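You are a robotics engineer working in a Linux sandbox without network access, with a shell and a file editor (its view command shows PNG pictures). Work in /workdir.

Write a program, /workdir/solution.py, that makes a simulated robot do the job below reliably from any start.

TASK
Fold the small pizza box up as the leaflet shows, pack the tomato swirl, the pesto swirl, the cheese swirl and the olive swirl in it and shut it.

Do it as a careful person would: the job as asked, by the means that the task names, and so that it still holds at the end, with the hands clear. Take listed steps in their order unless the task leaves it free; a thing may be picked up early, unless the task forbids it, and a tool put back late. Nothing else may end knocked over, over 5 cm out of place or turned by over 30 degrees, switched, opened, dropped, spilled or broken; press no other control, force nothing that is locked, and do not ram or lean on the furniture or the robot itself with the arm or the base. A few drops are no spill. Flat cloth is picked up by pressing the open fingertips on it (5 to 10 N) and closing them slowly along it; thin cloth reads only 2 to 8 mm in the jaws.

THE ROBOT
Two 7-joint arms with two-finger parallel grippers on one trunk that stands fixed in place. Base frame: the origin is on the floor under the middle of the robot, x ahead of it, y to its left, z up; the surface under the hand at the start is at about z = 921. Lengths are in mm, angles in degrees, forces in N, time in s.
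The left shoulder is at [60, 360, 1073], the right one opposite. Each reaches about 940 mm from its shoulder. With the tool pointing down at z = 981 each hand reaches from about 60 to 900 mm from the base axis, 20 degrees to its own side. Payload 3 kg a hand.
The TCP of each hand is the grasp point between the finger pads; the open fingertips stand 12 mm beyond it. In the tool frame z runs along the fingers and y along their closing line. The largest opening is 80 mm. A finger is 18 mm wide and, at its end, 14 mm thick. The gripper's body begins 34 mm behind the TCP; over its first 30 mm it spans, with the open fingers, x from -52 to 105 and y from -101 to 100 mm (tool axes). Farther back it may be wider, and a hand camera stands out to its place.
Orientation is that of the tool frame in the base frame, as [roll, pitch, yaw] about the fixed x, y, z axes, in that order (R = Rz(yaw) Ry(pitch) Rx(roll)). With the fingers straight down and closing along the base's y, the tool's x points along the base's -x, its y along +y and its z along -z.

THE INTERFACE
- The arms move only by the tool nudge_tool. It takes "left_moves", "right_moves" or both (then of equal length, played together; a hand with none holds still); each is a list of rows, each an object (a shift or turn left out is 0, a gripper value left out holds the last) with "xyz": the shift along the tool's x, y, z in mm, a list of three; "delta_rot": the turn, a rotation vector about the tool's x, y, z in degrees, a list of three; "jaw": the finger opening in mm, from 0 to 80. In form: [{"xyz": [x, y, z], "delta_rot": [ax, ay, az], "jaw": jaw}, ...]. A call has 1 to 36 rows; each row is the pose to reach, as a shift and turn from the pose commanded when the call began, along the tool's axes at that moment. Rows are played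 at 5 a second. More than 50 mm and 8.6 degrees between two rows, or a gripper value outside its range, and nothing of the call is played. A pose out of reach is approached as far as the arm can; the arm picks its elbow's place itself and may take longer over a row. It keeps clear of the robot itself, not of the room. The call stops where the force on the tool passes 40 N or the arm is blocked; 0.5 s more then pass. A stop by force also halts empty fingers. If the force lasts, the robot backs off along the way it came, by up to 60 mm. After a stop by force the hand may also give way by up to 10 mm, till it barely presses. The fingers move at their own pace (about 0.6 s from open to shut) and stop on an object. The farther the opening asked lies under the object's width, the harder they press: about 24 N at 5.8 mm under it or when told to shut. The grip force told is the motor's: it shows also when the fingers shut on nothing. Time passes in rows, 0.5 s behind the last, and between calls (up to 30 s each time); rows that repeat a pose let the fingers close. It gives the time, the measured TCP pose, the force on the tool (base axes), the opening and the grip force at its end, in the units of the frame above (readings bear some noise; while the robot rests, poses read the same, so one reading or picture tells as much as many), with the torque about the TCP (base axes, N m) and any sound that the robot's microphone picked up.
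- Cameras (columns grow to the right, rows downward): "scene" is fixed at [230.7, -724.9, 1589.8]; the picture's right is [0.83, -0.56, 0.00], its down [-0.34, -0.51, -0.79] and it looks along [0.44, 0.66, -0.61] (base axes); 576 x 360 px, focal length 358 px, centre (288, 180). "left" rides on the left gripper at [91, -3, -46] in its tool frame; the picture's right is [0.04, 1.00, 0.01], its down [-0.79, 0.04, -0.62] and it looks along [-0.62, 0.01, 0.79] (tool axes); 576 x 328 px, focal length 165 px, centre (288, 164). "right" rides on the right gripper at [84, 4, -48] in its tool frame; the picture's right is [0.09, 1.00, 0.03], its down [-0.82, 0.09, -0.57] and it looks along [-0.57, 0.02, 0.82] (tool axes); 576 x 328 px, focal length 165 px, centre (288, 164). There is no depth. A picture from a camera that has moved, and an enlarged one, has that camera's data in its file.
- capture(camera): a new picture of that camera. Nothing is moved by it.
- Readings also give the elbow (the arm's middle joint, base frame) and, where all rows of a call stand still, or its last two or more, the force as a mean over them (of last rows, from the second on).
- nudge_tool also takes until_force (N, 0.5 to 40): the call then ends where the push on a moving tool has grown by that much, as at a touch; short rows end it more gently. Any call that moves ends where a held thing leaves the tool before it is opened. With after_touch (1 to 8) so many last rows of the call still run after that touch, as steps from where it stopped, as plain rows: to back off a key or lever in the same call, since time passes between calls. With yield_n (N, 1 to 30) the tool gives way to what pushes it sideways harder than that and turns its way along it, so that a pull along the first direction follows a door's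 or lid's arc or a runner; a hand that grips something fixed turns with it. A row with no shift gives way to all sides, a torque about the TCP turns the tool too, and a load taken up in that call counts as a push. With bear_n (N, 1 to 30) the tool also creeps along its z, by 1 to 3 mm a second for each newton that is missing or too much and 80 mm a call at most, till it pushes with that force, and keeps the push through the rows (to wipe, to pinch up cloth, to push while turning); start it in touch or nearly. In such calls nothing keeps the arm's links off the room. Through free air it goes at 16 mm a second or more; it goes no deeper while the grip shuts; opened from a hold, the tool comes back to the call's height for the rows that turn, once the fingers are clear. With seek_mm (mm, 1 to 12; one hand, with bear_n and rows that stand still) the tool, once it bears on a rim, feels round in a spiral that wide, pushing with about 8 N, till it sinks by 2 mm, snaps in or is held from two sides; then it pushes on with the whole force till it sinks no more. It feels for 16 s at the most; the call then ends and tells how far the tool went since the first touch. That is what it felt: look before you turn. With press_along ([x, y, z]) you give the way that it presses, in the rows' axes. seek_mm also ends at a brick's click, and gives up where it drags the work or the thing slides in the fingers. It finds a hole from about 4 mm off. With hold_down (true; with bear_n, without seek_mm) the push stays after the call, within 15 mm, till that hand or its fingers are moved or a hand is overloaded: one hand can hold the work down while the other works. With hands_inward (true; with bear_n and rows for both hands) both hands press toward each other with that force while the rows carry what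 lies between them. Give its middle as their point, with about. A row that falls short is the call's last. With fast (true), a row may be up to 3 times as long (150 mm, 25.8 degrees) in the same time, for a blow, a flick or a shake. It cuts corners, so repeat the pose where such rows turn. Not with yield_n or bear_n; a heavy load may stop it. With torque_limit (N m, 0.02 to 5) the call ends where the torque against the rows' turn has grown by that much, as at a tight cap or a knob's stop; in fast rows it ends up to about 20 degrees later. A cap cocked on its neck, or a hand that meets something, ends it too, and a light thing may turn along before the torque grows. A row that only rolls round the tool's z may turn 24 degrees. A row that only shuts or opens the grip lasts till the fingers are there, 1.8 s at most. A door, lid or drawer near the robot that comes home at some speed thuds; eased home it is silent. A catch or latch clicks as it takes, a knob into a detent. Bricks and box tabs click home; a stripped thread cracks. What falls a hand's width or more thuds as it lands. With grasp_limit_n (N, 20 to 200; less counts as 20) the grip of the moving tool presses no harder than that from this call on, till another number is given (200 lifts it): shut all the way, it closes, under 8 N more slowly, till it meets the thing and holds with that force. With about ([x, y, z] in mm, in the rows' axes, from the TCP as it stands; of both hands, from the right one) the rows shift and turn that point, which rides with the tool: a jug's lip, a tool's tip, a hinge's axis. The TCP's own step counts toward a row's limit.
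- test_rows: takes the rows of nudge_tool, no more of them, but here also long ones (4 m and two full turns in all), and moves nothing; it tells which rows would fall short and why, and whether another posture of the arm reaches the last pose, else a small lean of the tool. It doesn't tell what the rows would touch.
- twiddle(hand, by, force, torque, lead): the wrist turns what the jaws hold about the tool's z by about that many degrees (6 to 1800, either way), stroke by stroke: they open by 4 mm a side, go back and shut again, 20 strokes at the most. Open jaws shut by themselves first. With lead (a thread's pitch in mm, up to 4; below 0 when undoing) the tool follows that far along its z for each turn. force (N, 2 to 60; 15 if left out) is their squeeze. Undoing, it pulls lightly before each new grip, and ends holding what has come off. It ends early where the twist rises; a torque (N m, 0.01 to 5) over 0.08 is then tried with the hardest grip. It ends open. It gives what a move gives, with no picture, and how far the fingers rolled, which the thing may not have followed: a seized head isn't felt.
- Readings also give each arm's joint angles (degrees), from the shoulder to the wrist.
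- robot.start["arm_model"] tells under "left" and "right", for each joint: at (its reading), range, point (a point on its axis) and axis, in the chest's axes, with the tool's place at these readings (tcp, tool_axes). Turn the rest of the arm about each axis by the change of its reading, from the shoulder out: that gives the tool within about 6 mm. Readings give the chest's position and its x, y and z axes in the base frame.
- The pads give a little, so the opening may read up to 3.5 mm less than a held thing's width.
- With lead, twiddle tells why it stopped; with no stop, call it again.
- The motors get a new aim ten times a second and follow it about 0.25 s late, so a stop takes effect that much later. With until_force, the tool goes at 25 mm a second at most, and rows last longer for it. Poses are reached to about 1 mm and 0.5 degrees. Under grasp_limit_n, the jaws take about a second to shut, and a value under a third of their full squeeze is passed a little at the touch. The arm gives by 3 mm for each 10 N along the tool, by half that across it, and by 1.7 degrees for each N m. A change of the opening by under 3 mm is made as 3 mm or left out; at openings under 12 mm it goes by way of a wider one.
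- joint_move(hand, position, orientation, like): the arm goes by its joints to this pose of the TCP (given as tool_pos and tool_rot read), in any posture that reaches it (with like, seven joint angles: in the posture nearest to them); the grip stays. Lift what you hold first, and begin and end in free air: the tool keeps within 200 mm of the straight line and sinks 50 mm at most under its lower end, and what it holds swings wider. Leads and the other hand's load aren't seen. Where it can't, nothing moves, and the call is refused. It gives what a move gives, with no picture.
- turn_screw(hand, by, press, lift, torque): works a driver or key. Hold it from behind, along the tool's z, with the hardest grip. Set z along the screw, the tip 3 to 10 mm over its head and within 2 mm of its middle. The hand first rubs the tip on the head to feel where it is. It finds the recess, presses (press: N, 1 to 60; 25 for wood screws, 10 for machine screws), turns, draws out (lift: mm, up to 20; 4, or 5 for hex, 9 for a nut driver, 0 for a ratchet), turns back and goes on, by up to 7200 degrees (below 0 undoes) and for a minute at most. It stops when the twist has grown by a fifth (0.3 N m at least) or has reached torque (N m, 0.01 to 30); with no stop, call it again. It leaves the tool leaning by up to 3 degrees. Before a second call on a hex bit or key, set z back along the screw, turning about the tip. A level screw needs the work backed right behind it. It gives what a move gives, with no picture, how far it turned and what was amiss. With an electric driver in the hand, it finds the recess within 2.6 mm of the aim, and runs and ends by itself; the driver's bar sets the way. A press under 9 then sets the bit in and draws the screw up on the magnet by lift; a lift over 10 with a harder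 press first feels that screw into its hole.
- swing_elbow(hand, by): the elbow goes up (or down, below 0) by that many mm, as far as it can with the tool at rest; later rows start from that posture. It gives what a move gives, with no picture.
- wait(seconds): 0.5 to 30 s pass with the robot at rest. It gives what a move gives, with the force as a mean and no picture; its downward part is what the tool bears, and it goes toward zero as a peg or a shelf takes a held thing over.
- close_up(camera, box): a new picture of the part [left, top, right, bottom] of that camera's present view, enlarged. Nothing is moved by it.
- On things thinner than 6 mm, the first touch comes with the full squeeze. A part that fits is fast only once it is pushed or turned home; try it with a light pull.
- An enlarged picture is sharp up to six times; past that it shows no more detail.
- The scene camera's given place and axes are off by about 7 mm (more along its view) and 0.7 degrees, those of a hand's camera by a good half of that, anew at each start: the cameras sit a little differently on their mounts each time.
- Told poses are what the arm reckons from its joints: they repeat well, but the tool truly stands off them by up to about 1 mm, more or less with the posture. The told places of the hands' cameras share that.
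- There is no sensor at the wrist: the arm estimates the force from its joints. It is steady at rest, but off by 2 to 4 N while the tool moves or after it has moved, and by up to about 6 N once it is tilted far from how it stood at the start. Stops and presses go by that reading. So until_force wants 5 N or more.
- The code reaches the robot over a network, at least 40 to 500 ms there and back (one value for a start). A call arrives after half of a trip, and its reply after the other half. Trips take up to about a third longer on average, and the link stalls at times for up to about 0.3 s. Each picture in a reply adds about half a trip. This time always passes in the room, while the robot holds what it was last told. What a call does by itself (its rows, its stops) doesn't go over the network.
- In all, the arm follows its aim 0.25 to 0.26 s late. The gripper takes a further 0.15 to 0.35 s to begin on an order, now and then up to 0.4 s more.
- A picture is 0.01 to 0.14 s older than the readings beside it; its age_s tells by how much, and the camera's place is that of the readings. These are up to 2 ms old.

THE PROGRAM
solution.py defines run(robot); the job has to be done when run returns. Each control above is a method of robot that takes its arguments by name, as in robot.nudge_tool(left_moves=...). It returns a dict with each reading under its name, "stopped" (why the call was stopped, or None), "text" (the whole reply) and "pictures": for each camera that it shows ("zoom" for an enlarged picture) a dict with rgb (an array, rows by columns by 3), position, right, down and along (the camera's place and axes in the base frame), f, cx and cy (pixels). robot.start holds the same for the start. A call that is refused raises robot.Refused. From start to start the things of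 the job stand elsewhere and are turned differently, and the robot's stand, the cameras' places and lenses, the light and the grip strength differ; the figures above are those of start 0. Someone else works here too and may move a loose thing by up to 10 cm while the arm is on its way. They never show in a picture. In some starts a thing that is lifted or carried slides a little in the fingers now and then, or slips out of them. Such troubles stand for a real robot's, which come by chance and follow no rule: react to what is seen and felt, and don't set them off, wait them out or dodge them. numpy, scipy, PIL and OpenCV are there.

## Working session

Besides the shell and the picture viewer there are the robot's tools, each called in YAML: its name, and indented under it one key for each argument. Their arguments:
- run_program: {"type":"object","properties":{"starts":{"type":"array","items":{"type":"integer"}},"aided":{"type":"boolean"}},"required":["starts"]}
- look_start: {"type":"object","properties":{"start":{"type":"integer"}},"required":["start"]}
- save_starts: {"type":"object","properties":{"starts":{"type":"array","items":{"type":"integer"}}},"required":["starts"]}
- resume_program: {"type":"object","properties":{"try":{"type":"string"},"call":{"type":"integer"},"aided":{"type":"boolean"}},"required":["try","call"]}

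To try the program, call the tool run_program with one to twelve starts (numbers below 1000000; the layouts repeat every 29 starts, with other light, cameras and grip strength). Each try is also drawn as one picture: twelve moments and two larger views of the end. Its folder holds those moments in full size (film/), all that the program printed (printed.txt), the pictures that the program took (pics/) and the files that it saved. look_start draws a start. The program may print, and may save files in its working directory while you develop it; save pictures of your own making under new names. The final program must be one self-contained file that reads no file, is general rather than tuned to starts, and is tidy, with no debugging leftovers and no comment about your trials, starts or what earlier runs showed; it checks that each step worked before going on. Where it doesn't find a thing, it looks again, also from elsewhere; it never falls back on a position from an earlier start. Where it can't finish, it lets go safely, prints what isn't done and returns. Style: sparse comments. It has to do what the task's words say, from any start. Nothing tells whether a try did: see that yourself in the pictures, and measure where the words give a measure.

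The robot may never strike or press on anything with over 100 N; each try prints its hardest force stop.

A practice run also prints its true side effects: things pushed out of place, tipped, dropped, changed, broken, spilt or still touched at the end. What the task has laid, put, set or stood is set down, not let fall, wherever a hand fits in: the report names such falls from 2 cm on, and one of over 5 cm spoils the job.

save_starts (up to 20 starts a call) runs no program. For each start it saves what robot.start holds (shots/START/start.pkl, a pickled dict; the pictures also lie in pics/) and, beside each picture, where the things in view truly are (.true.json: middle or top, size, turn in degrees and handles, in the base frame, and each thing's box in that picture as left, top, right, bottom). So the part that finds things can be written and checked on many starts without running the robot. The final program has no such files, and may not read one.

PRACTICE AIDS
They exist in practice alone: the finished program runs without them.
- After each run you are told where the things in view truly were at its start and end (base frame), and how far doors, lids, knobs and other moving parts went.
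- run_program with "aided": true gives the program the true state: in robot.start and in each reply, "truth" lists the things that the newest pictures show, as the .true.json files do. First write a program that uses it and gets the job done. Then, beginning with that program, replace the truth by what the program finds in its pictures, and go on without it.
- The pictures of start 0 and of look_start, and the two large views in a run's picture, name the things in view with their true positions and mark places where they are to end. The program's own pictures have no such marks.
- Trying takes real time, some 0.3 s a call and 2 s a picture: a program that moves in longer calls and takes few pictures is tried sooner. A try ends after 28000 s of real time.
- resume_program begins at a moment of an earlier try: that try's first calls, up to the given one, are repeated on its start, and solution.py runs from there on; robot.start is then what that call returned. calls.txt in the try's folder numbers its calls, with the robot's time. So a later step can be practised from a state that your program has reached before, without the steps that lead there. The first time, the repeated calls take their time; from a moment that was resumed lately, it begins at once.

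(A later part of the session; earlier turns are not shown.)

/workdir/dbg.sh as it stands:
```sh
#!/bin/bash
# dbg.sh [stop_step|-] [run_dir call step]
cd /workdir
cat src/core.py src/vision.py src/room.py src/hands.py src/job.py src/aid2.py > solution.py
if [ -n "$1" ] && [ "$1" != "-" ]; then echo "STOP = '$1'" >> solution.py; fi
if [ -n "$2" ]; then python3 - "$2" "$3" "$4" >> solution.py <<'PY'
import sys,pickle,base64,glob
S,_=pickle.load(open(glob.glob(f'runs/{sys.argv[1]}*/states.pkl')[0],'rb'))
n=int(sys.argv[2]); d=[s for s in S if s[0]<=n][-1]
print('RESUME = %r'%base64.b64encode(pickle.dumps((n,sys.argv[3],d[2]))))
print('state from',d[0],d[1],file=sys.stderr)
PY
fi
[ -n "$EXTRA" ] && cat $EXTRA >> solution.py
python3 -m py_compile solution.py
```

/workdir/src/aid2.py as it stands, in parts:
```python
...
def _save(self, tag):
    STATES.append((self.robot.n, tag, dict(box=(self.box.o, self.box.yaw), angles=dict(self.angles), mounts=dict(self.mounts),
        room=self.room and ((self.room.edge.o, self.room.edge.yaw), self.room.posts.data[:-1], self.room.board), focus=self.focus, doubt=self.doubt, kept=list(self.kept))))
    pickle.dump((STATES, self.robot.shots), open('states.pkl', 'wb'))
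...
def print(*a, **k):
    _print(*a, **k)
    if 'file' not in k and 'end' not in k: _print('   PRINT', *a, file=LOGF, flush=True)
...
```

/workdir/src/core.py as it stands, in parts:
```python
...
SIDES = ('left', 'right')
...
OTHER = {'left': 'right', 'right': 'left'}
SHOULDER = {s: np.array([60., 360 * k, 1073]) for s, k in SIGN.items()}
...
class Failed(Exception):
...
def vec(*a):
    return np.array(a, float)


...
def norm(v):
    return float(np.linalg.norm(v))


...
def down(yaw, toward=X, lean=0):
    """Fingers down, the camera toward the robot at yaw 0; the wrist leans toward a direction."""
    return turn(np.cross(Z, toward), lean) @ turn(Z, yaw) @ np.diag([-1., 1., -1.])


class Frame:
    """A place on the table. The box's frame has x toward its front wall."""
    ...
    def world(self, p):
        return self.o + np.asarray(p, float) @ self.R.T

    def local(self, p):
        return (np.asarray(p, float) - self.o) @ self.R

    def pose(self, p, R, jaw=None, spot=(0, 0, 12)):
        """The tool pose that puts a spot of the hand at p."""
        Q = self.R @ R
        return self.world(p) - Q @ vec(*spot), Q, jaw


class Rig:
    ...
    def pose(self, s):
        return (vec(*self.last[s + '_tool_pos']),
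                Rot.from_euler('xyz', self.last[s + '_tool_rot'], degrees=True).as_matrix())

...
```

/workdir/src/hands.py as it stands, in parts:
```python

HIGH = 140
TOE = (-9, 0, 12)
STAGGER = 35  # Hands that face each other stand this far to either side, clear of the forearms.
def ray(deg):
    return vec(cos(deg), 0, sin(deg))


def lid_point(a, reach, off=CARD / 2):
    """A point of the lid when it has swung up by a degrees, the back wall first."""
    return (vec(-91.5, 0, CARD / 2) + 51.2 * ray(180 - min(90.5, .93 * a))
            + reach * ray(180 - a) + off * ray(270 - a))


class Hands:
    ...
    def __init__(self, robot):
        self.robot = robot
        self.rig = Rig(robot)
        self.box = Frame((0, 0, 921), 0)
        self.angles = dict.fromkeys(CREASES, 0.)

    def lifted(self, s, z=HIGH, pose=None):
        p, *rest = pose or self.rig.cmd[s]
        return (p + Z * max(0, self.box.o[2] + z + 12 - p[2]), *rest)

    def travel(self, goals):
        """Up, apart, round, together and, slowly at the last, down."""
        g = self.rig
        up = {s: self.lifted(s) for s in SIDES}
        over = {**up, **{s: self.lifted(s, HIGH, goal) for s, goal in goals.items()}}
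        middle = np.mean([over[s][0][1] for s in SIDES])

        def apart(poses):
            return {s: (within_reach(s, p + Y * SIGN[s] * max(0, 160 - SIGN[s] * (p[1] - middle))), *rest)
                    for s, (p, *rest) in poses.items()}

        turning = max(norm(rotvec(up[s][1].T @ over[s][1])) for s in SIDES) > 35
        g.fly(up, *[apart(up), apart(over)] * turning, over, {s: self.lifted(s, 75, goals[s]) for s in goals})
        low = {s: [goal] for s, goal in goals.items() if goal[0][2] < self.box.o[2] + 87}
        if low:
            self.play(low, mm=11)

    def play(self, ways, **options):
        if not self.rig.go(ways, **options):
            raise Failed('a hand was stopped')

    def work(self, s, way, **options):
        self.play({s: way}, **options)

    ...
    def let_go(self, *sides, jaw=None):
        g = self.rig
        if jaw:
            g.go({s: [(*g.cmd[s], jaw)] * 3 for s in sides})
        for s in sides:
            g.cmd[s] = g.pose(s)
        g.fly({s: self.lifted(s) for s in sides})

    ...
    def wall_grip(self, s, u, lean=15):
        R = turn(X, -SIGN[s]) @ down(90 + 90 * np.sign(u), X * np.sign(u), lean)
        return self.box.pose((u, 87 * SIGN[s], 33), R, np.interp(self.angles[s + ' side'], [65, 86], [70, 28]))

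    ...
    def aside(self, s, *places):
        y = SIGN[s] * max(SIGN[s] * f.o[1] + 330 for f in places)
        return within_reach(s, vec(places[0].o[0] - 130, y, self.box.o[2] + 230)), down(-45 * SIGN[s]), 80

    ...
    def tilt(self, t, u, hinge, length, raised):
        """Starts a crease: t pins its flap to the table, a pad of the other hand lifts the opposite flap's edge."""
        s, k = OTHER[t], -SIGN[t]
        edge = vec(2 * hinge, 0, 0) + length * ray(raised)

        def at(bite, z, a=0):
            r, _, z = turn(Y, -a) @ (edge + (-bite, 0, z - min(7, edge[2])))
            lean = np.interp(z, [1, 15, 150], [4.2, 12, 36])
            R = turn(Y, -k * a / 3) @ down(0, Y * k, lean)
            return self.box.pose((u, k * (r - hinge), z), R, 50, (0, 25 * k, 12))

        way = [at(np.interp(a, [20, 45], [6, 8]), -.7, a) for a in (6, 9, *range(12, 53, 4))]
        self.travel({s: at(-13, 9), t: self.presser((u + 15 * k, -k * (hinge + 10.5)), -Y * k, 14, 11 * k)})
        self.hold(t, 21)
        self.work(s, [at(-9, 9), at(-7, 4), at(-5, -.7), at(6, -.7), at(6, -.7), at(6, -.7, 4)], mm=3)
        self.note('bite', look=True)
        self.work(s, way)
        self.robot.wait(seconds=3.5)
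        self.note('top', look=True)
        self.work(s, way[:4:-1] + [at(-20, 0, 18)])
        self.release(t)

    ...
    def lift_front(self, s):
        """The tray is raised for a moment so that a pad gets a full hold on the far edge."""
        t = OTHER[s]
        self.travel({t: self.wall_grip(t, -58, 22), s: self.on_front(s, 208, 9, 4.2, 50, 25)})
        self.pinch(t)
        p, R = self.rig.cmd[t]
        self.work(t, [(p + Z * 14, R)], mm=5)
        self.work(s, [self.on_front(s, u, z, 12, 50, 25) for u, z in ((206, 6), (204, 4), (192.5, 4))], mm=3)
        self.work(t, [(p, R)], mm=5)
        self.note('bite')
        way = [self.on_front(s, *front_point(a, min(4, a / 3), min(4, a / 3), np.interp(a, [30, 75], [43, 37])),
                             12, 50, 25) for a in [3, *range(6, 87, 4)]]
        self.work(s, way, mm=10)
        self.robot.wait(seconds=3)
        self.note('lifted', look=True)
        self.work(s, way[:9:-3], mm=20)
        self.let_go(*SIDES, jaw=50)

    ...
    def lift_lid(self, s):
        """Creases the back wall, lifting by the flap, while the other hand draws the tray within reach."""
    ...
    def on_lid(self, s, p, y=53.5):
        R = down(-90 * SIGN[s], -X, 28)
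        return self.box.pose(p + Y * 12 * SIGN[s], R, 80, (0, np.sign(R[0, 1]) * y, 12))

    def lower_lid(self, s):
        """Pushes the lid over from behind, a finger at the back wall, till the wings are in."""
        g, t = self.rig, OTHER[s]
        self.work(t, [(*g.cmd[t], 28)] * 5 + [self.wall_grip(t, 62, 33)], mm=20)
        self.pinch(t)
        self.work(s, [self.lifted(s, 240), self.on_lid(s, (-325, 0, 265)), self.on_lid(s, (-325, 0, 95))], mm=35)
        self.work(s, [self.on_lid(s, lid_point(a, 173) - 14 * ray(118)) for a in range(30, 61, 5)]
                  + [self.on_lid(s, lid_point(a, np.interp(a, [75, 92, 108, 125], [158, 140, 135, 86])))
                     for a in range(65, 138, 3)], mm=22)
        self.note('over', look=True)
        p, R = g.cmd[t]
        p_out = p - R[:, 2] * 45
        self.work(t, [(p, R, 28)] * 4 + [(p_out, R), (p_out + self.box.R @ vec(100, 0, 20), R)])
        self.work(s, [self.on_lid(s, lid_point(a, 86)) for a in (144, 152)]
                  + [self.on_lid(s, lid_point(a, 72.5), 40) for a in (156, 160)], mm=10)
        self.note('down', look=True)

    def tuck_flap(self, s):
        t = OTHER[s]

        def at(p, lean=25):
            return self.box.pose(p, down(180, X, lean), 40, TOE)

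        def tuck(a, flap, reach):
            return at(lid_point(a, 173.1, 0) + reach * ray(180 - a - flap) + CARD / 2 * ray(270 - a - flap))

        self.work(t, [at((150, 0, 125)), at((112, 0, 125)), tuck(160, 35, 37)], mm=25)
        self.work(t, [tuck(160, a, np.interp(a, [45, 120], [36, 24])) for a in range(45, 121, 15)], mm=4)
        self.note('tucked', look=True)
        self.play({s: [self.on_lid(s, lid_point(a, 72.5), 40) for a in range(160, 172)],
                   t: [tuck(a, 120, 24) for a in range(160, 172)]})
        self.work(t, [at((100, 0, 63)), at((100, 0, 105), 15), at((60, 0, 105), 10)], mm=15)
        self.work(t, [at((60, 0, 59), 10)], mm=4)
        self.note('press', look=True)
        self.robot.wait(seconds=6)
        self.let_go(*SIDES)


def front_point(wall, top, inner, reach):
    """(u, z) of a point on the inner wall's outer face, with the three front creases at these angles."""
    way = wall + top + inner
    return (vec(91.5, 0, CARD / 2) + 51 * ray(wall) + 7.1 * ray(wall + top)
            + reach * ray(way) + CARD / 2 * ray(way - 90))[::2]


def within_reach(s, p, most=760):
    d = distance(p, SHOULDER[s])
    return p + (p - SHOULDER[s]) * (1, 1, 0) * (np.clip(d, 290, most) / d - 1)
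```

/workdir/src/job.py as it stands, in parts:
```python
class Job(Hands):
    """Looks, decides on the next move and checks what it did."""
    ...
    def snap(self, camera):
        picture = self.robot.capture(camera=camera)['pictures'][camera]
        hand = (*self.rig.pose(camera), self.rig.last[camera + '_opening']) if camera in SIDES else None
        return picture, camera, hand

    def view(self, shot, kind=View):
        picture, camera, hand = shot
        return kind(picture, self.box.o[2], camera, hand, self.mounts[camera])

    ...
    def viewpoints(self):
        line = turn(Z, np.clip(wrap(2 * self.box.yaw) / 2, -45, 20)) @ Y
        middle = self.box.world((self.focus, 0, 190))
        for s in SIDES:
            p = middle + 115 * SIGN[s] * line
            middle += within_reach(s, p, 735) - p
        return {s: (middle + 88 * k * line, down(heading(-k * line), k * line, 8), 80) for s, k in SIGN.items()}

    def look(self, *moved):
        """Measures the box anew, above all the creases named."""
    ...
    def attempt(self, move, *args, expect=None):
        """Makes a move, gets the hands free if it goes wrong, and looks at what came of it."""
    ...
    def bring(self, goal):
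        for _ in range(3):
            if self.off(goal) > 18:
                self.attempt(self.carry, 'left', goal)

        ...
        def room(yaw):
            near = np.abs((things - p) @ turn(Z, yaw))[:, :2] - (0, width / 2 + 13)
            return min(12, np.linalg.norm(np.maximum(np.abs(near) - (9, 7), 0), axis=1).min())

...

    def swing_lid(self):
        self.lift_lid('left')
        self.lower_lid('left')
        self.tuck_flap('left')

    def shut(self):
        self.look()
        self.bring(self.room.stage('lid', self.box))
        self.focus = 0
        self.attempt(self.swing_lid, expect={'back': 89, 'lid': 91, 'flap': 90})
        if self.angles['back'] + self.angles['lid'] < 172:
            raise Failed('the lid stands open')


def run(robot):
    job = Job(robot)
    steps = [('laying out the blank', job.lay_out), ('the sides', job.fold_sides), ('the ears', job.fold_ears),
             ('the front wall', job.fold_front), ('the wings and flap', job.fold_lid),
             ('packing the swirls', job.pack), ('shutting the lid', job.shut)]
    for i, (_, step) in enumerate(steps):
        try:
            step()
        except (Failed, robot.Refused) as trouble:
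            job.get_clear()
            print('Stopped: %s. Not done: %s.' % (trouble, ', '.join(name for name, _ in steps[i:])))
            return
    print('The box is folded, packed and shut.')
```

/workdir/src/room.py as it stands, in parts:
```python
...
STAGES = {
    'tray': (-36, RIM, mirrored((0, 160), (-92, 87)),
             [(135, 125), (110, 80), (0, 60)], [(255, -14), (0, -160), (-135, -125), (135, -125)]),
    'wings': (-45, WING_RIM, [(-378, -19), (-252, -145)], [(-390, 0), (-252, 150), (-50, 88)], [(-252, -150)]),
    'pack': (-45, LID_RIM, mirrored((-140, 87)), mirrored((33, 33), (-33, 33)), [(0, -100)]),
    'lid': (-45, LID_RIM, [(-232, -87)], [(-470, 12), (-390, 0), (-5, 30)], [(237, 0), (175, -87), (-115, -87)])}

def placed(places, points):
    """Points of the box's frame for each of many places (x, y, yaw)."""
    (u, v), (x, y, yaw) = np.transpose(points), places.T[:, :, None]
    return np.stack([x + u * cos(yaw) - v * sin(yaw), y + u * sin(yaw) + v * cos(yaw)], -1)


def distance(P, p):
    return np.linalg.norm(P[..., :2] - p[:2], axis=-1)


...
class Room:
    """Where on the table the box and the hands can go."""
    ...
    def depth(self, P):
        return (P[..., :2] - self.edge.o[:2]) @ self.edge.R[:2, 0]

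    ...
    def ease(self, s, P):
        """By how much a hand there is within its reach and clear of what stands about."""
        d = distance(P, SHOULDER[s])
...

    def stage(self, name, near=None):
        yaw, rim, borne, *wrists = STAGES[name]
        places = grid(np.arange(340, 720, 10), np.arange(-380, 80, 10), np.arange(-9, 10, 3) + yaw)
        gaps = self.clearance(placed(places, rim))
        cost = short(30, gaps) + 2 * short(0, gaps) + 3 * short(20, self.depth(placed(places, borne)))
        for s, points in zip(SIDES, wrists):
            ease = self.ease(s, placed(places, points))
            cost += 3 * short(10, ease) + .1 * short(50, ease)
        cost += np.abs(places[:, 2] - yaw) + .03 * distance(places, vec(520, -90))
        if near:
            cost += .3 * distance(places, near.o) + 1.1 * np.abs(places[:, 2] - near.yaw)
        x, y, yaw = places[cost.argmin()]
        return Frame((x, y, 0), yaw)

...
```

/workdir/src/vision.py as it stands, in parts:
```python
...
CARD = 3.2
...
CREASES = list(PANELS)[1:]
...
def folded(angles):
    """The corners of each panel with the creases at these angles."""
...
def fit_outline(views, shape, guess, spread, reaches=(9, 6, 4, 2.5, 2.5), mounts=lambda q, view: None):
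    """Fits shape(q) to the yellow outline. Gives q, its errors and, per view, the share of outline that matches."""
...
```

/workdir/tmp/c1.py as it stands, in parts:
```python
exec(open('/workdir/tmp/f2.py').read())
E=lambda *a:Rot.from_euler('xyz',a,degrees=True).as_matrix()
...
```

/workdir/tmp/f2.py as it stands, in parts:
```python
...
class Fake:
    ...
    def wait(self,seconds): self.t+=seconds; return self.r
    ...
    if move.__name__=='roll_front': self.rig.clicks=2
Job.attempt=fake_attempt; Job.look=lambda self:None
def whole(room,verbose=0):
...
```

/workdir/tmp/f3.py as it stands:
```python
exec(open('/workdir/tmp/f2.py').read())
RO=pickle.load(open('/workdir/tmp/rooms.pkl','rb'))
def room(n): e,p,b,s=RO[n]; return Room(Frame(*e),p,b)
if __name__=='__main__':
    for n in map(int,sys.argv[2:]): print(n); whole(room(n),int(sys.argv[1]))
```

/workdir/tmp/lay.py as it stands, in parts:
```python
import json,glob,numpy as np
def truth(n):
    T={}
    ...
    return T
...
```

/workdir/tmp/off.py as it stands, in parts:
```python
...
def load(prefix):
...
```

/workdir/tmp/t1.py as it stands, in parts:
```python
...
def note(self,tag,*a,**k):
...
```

View /workdir/tmp/v.png

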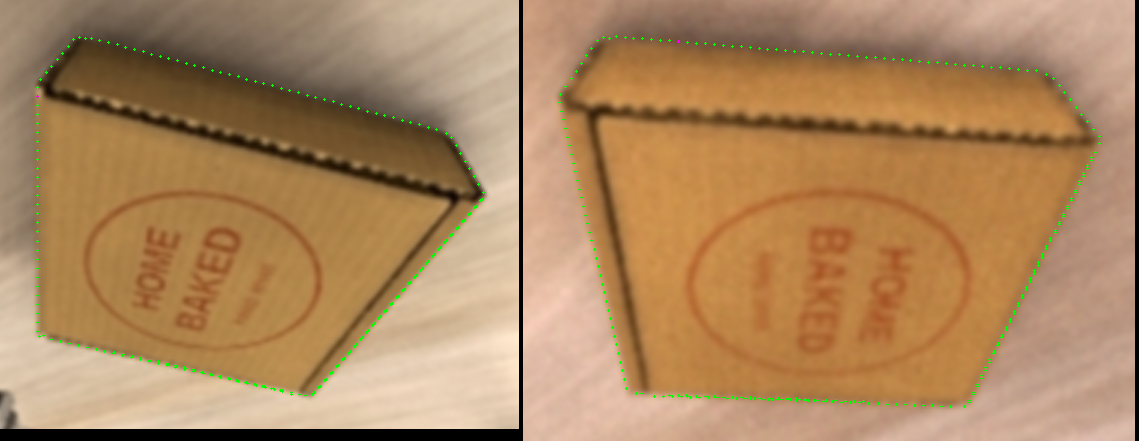

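```bash
cd /workdir && python3 - <<'E'
p='src/job.py'; s=open(p).read()
a=s.index("    def swing_lid"); b=s.index("def run(robot)")
s=s[:a]+'''    def swing_lid(self):
        swing = self.angles['back'] + self.angles['lid']
        if swing < 30:
            self.lift_lid('left')
        elif swing < 168:
            self.travel({'right': self.wall_grip('right', 62, 33)})
        if swing < 168:
            self.lower_lid('left')
            self.tuck_flap('left')
        else:
            self.travel({'left': self.aside('left', self.box), 'right': self.at_flap((60, 0, 105), 10)})
        self.press_lid('right')

    def is_shut(self):
        """A shut box shows a plain block's outline; a wing or flap left outside would spoil it."""
        def bodies(q):
            angles = {**dict.fromkeys(CREASES, 90), 'back': 88, 'lid': q[3]}
            return [Frame((*q[:2], b.o[2]), q[2]).world(body) for body in folded(angles.values())]

        b, views = self.box, [self.view(self.snap(s)) for s in SIDES]
        q, _, match = fit_outline(views, bodies, (*b.o[:2], b.yaw, 89), (10, 10, 4, 5))
        self.note('shut?', q, match * 100)
        return match.mean() > .8 and q[3] > 89

    def shut(self):
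        self.look()
        for _ in range(4):
            if self.angles['back'] + self.angles['lid'] < 30:
                self.bring(self.room.stage('lid', self.box))
            self.focus, self.high = 0, 220
            self.attempt(self.swing_lid, expect={'back': 88, 'lid': 91, 'flap': 90})
            if self.is_shut():
                return
        raise Failed('the lid is not shut')


'''+s[b:]
s=s.replace("self.box.world((self.focus, 0, 190))","self.box.world((self.focus, 0, self.high + 50))")
open(p,'w').write(s)
p='src/hands.py'; s=open(p).read()
s=s.replace("HIGH = 140\n","")
s=s.replace("""        self.angles = dict.fromkeys(CREASES, 0.)

    def lifted(self, s, z=HIGH, pose=None):
        p, *rest = pose or self.rig.cmd[s]
        return (p + Z * max(0, self.box.o[2] + z + 12 - p[2]), *rest)""","""        self.angles = dict.fromkeys(CREASES, 0.)
        self.high = 140

    def lifted(self, s, z=None, pose=None):
        p, *rest = pose or self.rig.cmd[s]
        return (p + Z * max(0, self.box.o[2] + (z or self.high) + 12 - p[2]), *rest)""")
s=s.replace("self.lifted(s, HIGH, goal)","self.lifted(s, pose=goal)")
a=s.index("    def tuck_flap"); b=s.index("def front_point")
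s=s[:a]+'''    def at_flap(self, p, lean=25):
        return self.box.pose(p, down(180, X, lean), 40, TOE)

    def tuck_flap(self, s):
        t, at = OTHER[s], self.at_flap

        def tuck(a, flap, reach):
            return at(lid_point(a, 173.1, 0) + reach * ray(180 - a - flap) + CARD / 2 * ray(270 - a - flap))

        self.work(t, [at((150, 0, 125)), at((112, 0, 125)), tuck(160, 35, 37)], mm=25)
        self.work(t, [tuck(160, a, np.interp(a, [45, 120], [36, 24])) for a in range(45, 121, 15)], mm=4)
        self.note('tucked', look=True)
        self.play({s: [self.on_lid(s, lid_point(a, 72.5), 40) for a in range(160, 172)],
                   t: [tuck(a, 120, 24) for a in range(160, 172)]})
        self.work(t, [at((100, 0, 63)), at((100, 0, 105), 15), at((60, 0, 105), 10)], mm=15)

    def press_lid(self, s):
        self.work(s, [self.at_flap((60, 0, 59), 10)], mm=4)
        self.note('press', look=True)
        self.robot.wait(seconds=6)
        self.let_go(*SIDES)


'''+s[b:]
s=s.replace("""    d = distance(p, SHOULDER[s])
    return p""","""    d, most = distance(p, SHOULDER[s]), min(most, 88 + np.sqrt(705 ** 2 - (p[2] + 207 - SHOULDER[s][2]) ** 2))
    return p""")
open(p,'w').write(s)
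p='src/room.py'; s=open(p).read()
s=s.replace("[(-390, 0), (-252, 150), (-50, 88)], [(-252, -150)])","[(-390, 0), (-252, 150), (-50, 88)],\n              [(-252, -150), (115, -87)])")
open(p,'w').write(s)
p='src/aid2.py'; s=open(p).read()
s=s.replace("focus=self.focus,","focus=self.focus, high=self.high, size=self.size,")
open(p,'w').write(s)
p='tmp/f2.py'; s=open(p).read()
s=s.replace("Job.look=lambda self:None","Job.look=lambda self:None; Job.is_shut=lambda self:True")
open(p,'w').write(s)
E
cat > tmp/c6.py <<'E'
exec(open('/workdir/tmp/f2.py').read())
RO=pickle.load(open('/workdir/tmp/rooms.pkl','rb'))
for n in range(29):
    e,p,b,s=RO[n]; r=Room(Frame(*e),p,b); T=truth(n); B=T.get('small serving board'); F=Frame(B['centre'],B['yaw']); near=None; out=[]
    for name in STAGES:
        f=r.stage(name,near if name in('pack','lid') else None); near=f; pl=np.array([[*f.o[:2],f.yaw]]); yaw,rim,borne,*w=STAGES[name]
        dense=np.vstack([np.linspace(a,c,8) for a in rim for c in rim]); P=placed(pl,dense)[0]
        L=np.abs(F.local(np.c_[P,0*P[:,0]])[:,:2])-np.array(B['size'][:2])/2
        out.append('%4.0f %4.0f %3.0f b%3.0f p%3.0f d%3.0f e%3.0f,%3.0f'%(*pl[0],(np.linalg.norm(np.maximum(L,0),axis=1)+np.minimum(L.max(1),0)).min(),r.posts.query(P)[0].min(),r.depth(placed(pl,borne)).min(),*[r.ease(s,placed(pl,x)).min() for s,x in zip(SIDES,w)]))
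    print('%2d'%n,' | '.join(out[:2]+out[3:]))
print(B)
E
python3 tmp/c6.py
```

```text
 0  490  -20 -36 b172 p184 d 55 e 50, 48 |  630  -40 -45 b 81 p207 d 20 e 64, 54 |  630  -30 -48 b102 p219 d 91 e 11, 12
 1  470  -50 -36 b154 p275 d110 e 51, 74 |  560 -120 -45 b161 p264 d 27 e 48,111 |  580 -120 -54 b150 p265 d131 e 15, 14
 2  470  -50 -36 b 72 p270 d 93 e 51, 93 |  570 -110 -45 b 85 p267 d 22 e 49,114 |  590 -120 -51 b 87 p256 d120 e 11, 14Traceback (most recent call last):
  File "/workdir/tmp/c6.py", line 4, in <module>
    e,p,b,s=RO[n]; r=Room(Frame(*e),p,b); T=truth(n); B=T.get('small serving board'); F=Frame(B['centre'],B['yaw']); near=None; out=[]
                                                                                              ~^^^^^^^^^^
TypeError: 'NoneType' object is not subscriptable
```

```bash
cd /workdir && sed -i "s/B=T.get('small serving board');/B=T.get('small serving board') or dict(centre=b,yaw=0,size=(190,190));/" tmp/c6.py; python3 tmp/c6.py | tail -27
```

```text
 3  510   10 -36 b 96 p284 d 24 e 47, 79 |  660  -60 -45 b 46 p246 d 21 e 55, 90 |  640  -50 -48 b 81 p271 d 67 e 24,  9
 4  500  -60 -36 b 47 p316 d 21 e 21,107 |  640 -160 -51 b 27 p267 d 14 e 10,113 |  610 -130 -45 b 74 p301 d 27 e 16, 40
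 5  480   10 -36 b189 p213 d 42 e 74, 51 |  620  -30 -45 b130 p205 d 31 e 51, 49 |  630    0 -48 b128 p229 d107 e  9,  9
 6  460  -70 -36 b 83 p207 d139 e 49, 63 |  520 -150 -45 b107 p199 d 44 e 43, 44 |  550 -160 -36 b152 p175 d115 e  7,-18
 7  510   20 -36 b 79 p187 d112 e 52, 53 |  590  -30 -45 b 56 p204 d 40 e 24, 48 |  610    0 -51 b 37 p228 d132 e  9, 15
 8  500    0 -36 b105 p251 d 21 e 51, 85 |  660  -70 -45 b 40 p207 d 28 e 50, 50 |  630  -30 -48 b 64 p261 d 66 e 11, 15
 9  450  -80 -36 b 54 p282 d 86 e 51, 76 |  570 -110 -45 b 26 p305 d 26 e 49,138 |  550 -190 -45 b117 p229 d 85 e 12, 16
10  470  -50 -36 b101 p190 d110 e 51, 59 |  550 -100 -45 b 59 p206 d 36 e 28, 50 |  580  -80 -54 b 16 p221 d143 e  4,  7
11  490  -20 -36 b141 p257 d 29 e 50,107 |  650  -80 -45 b 97 p233 d 29 e 54, 79 |  630  -60 -48 b120 p261 d 73 e 17, 21
12  490    0 -36 b 43 p176 d157 e 52, 51 |  550  -80 -45 b 41 p175 d 64 e 15, 18 |  590  -20 -54 b-17 p220 d192 e  9,  8
13  470  -50 -36 b109 p202 d106 e 51, 63 |  560 -110 -45 b 68 p207 d 44 e 42, 50 |  600  -80 -51 b 21 p221 d158 e  7, 10
14  520   60 -36 b 71 p179 d150 e 59, 53 |  590  -10 -45 b 60 p180 d 68 e 16, 25 |  580   50 -54 b 35 p248 d144 e 10, 12
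15  470  -50 -36 b 96 p201 d 86 e 51, 71 |  570 -110 -45 b 73 p199 d 26 e 49, 45 |  580  -90 -54 b 57 p223 d112 e  6, 10
16  460  -60 -36 b 52 p321 d 54 e 54, 95 |  590 -100 -45 b 18 p329 d 29 e 59,158 |  610 -120 -45 b 42 p305 d104 e 11, 22
17  460  -60 -36 b 41 p276 d 22 e 54, 95 |  610 -200 -51 b  8 p187 d 20 e 11, 32 |  580 -160 -48 b 53 p231 d 43 e 14, 24
18  460  -60 -36 b168 p168 d131 e 54, 51 |  590  -80 -45 b 77 p203 d 76 e 48, 55 |  580 -100 -54 b 90 p185 d156 e  9,-18
19  410 -130 -36 b 47 p311 d 47 e 51, 12 |  540 -250 -45 b 76 p243 d 21 e 39, 12 |  500 -220 -45 b108 p288 d 37 e 11, 71
20  420 -160 -42 b 14 p311 d 54 e  9, 10 |  530 -280 -51 b 21 p257 d 20 e 15, 11 |  490 -230 -45 b 63 p313 d 22 e 16, 69
21  470  -50 -36 b133 p204 d 88 e 51, 90 |  590  -90 -45 b 77 p216 d 24 e 53, 64 |  590  -90 -54 b 80 p221 d112 e 16, 14
22  430  -90 -36 b 56 p277 d 47 e 61, 55 |  570 -220 -45 b 48 p196 d 23 e 38, 43 |  560 -180 -45 b 67 p238 d 75 e 11, 33
23  470  -50 -36 b126 p263 d 23 e 51,109 |  630  -90 -45 b 60 p252 d 29 e 67, 97 |  630  -80 -45 b 84 p261 d 85 e 10, 14
24  490   40 -36 b 92 p195 d 90 e 79, 50 |  590  -40 -45 b 63 p180 d 36 e 28, 23 |  620   20 -48 b 19 p219 d136 e  0,  8
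25  470  -50 -36 b164 p224 d 26 e 51, 65 |  620  -90 -45 b 80 p212 d 23 e 75, 56 |  630  -70 -48 b 88 p228 d 96 e 19, 15
26  470  -50 -36 b167 p231 d 70 e 51, 98 |  590  -90 -45 b139 p241 d 29 e 53, 88 |  610 -100 -48 b151 p228 d114 e 10, 20
27  480  -40 -36 b137 p186 d108 e 48, 54 |  600  -70 -45 b 57 p206 d 75 e 51, 52 |  610  -50 -51 b 49 p226 d155 e 11, 14
28  470  -50 -36 b124 p197 d 85 e 51, 65 |  590  -90 -45 b 72 p207 d 47 e 53, 54 |  610  -70 -51 b 59 p225 d136 e 15, 17
{'centre': array([690., 277., 947.]), 'yaw': 0, 'size': (190, 190)}
```

```bash
cd /workdir && sed -i 's/short(30, gaps) + 2 \* short(0, gaps)/short(30, gaps) + 6 * short(0, gaps)/' src/room.py && python3 tmp/c6.py | grep -E '^( 4| 6| 7|10|12|13|14|16|17|18|20|24) '; python3 -c "
import sys; sys.path.insert(0,'tmp')
from lay import truth
for k,t in truth(12).items():
    if 'pizza box ' not in k: print(k,t['centre'],t.get('size'),t.get('yaw'))"; cp shots/12/pics/000_scene.png tmp/v.png
```

```text
 4  500  -60 -36 b 47 p316 d 21 e 21,107 |  640 -160 -51 b 27 p267 d 14 e 10,113 |  610 -130 -45 b 74 p301 d 27 e 16, 40
 6  460  -70 -36 b 83 p207 d139 e 49, 63 |  520 -150 -45 b107 p199 d 44 e 43, 44 |  550 -160 -36 b152 p175 d115 e  7,-18
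 7  510   20 -36 b 79 p187 d112 e 52, 53 |  590  -30 -45 b 56 p204 d 40 e 24, 48 |  610    0 -51 b 37 p228 d132 e  9, 15
10  470  -50 -36 b101 p190 d110 e 51, 59 |  550 -100 -45 b 59 p206 d 36 e 28, 50 |  580  -90 -54 b 22 p211 d143 e  6, -3
12  490    0 -36 b 43 p176 d157 e 52, 51 |  550  -80 -45 b 41 p175 d 64 e 15, 18 |  630  -70 -45 b 19 p154 d203 e  7,-42
13  470  -50 -36 b109 p202 d106 e 51, 63 |  560 -110 -45 b 68 p207 d 44 e 42, 50 |  610  -80 -48 b 30 p215 d161 e  3,  7
14  520   60 -36 b 71 p179 d150 e 59, 53 |  590  -10 -45 b 60 p180 d 68 e 16, 25 |  580   50 -54 b 35 p248 d144 e 10, 12
16  460  -60 -36 b 52 p321 d 54 e 54, 95 |  590 -100 -45 b 18 p329 d 29 e 59,158 |  610 -120 -45 b 42 p305 d104 e 11, 22
17  460  -60 -36 b 41 p276 d 22 e 54, 95 |  610 -200 -51 b  8 p187 d 20 e 11, 32 |  580 -160 -48 b 53 p231 d 43 e 14, 24
18  460  -60 -36 b168 p168 d131 e 54, 51 |  590  -80 -45 b 77 p203 d 76 e 48, 55 |  580 -100 -54 b 90 p185 d156 e  9,-18
20  420 -160 -42 b 14 p311 d 54 e  9, 10 |  530 -280 -51 b 21 p257 d 20 e 15, 11 |  490 -230 -45 b 63 p313 d 22 e 16, 69
24  490   40 -36 b 92 p195 d 90 e 79, 50 |  590  -40 -45 b 63 p180 d 36 e 28, 23 |  620   10 -48 b 26 p210 d135 e -0, -1
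small pizza box [530.0, -40.0, 927.0] [173.0, 183.0, 3.0] -134.0
tomato swirl [616.0, 384.0, 949.0] [55.0, 55.0, 24.0] 42.0
pesto swirl [526.0, 292.0, 949.0] [55.0, 55.0, 24.0] -134.0
cheese swirl [594.0, 267.0, 949.0] [55.0, 55.0, 24.0] -136.0
olive swirl [532.0, 393.0, 949.0] [55.0, 55.0, 24.0] -38.0
small serving board [580.0, 320.0, 931.0] [163.0, 215.0, 12.0] 180.0
```

View /workdir/tmp/v.png

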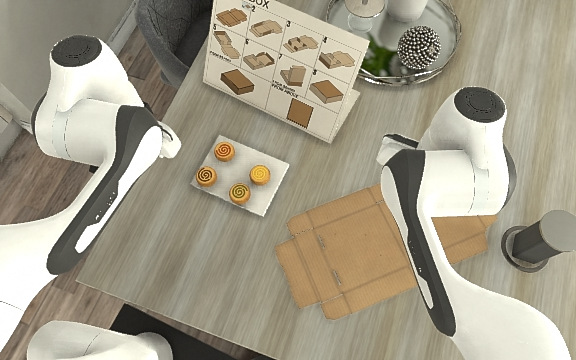

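```bash
cd /workdir && python3 - <<'E'
p='src/hands.py'; s=open(p).read()
s=s.replace("""        p_out = p - R[:, 2] * 45
        self.work(t, [(p, R, 28)] * 4 + [(p_out, R), (p_out + self.box.R @ vec(100, 0, 20), R)])
""","""        self.work(t, [(p, R, 28)] * 4 + [(p - R[:, 2] * 50, R), self.at_flap((150, 0, 125))], mm=25)
""")
s=s.replace("[at((150, 0, 125)), at((112, 0, 125)), tuck","[at((112, 0, 125)), tuck")
s=s.replace("        self.note('bite', look=True)\n","        self.note('bite')\n")
open(p,'w').write(s)
E
sed -i 's/\[(237, 0), (175, -87), (-115, -87)\]/[(237, 0), (110, -87), (0, -87), (-115, -87)]/' src/room.py;  python3 tmp/c6.py | grep -E '^( 6|10|12|13|18|24) '; python3 tmp/f3.py 0 12 20; ./dbg.sh -
```

```text
 6  460  -70 -36 b 83 p207 d139 e 49, 63 |  520 -150 -45 b107 p199 d 44 e 43, 44 |  520 -180 -36 b186 p165 d 85 e 13, 13
10  470  -50 -36 b101 p190 d110 e 51, 59 |  550 -100 -45 b 59 p206 d 36 e 28, 50 |  600 -110 -48 b 53 p180 d148 e  5,  5
12  490    0 -36 b 43 p176 d157 e 52, 51 |  550  -80 -45 b 41 p175 d 64 e 15, 18 |  620 -100 -48 b 31 p129 d196 e 19,-21
13  470  -50 -36 b109 p202 d106 e 51, 63 |  560 -110 -45 b 68 p207 d 44 e 42, 50 |  610 -100 -48 b 47 p196 d159 e 10, 11
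18  460  -60 -36 b168 p168 d131 e 54, 51 |  590  -80 -45 b 77 p203 d 76 e 48, 55 |  560 -130 -54 b124 p159 d139 e  0, -2
24  490   40 -36 b 92 p195 d 90 e 79, 50 |  590  -40 -45 b 63 p180 d 36 e 28, 23 |  620   10 -48 b 26 p210 d135 e -0,  9
12
    push_ear left front ear arm 2 
    push_ear right back ear arm -1 
    roll_front front arm 29 
    swing_lid back reach 706 
20
    push_ear left front ear arm 13 
    push_ear right back ear arm 20 near 244 
    roll_front front arm 19 
    fold_over flap arm 27 
    swing_lid back reach 729 
```

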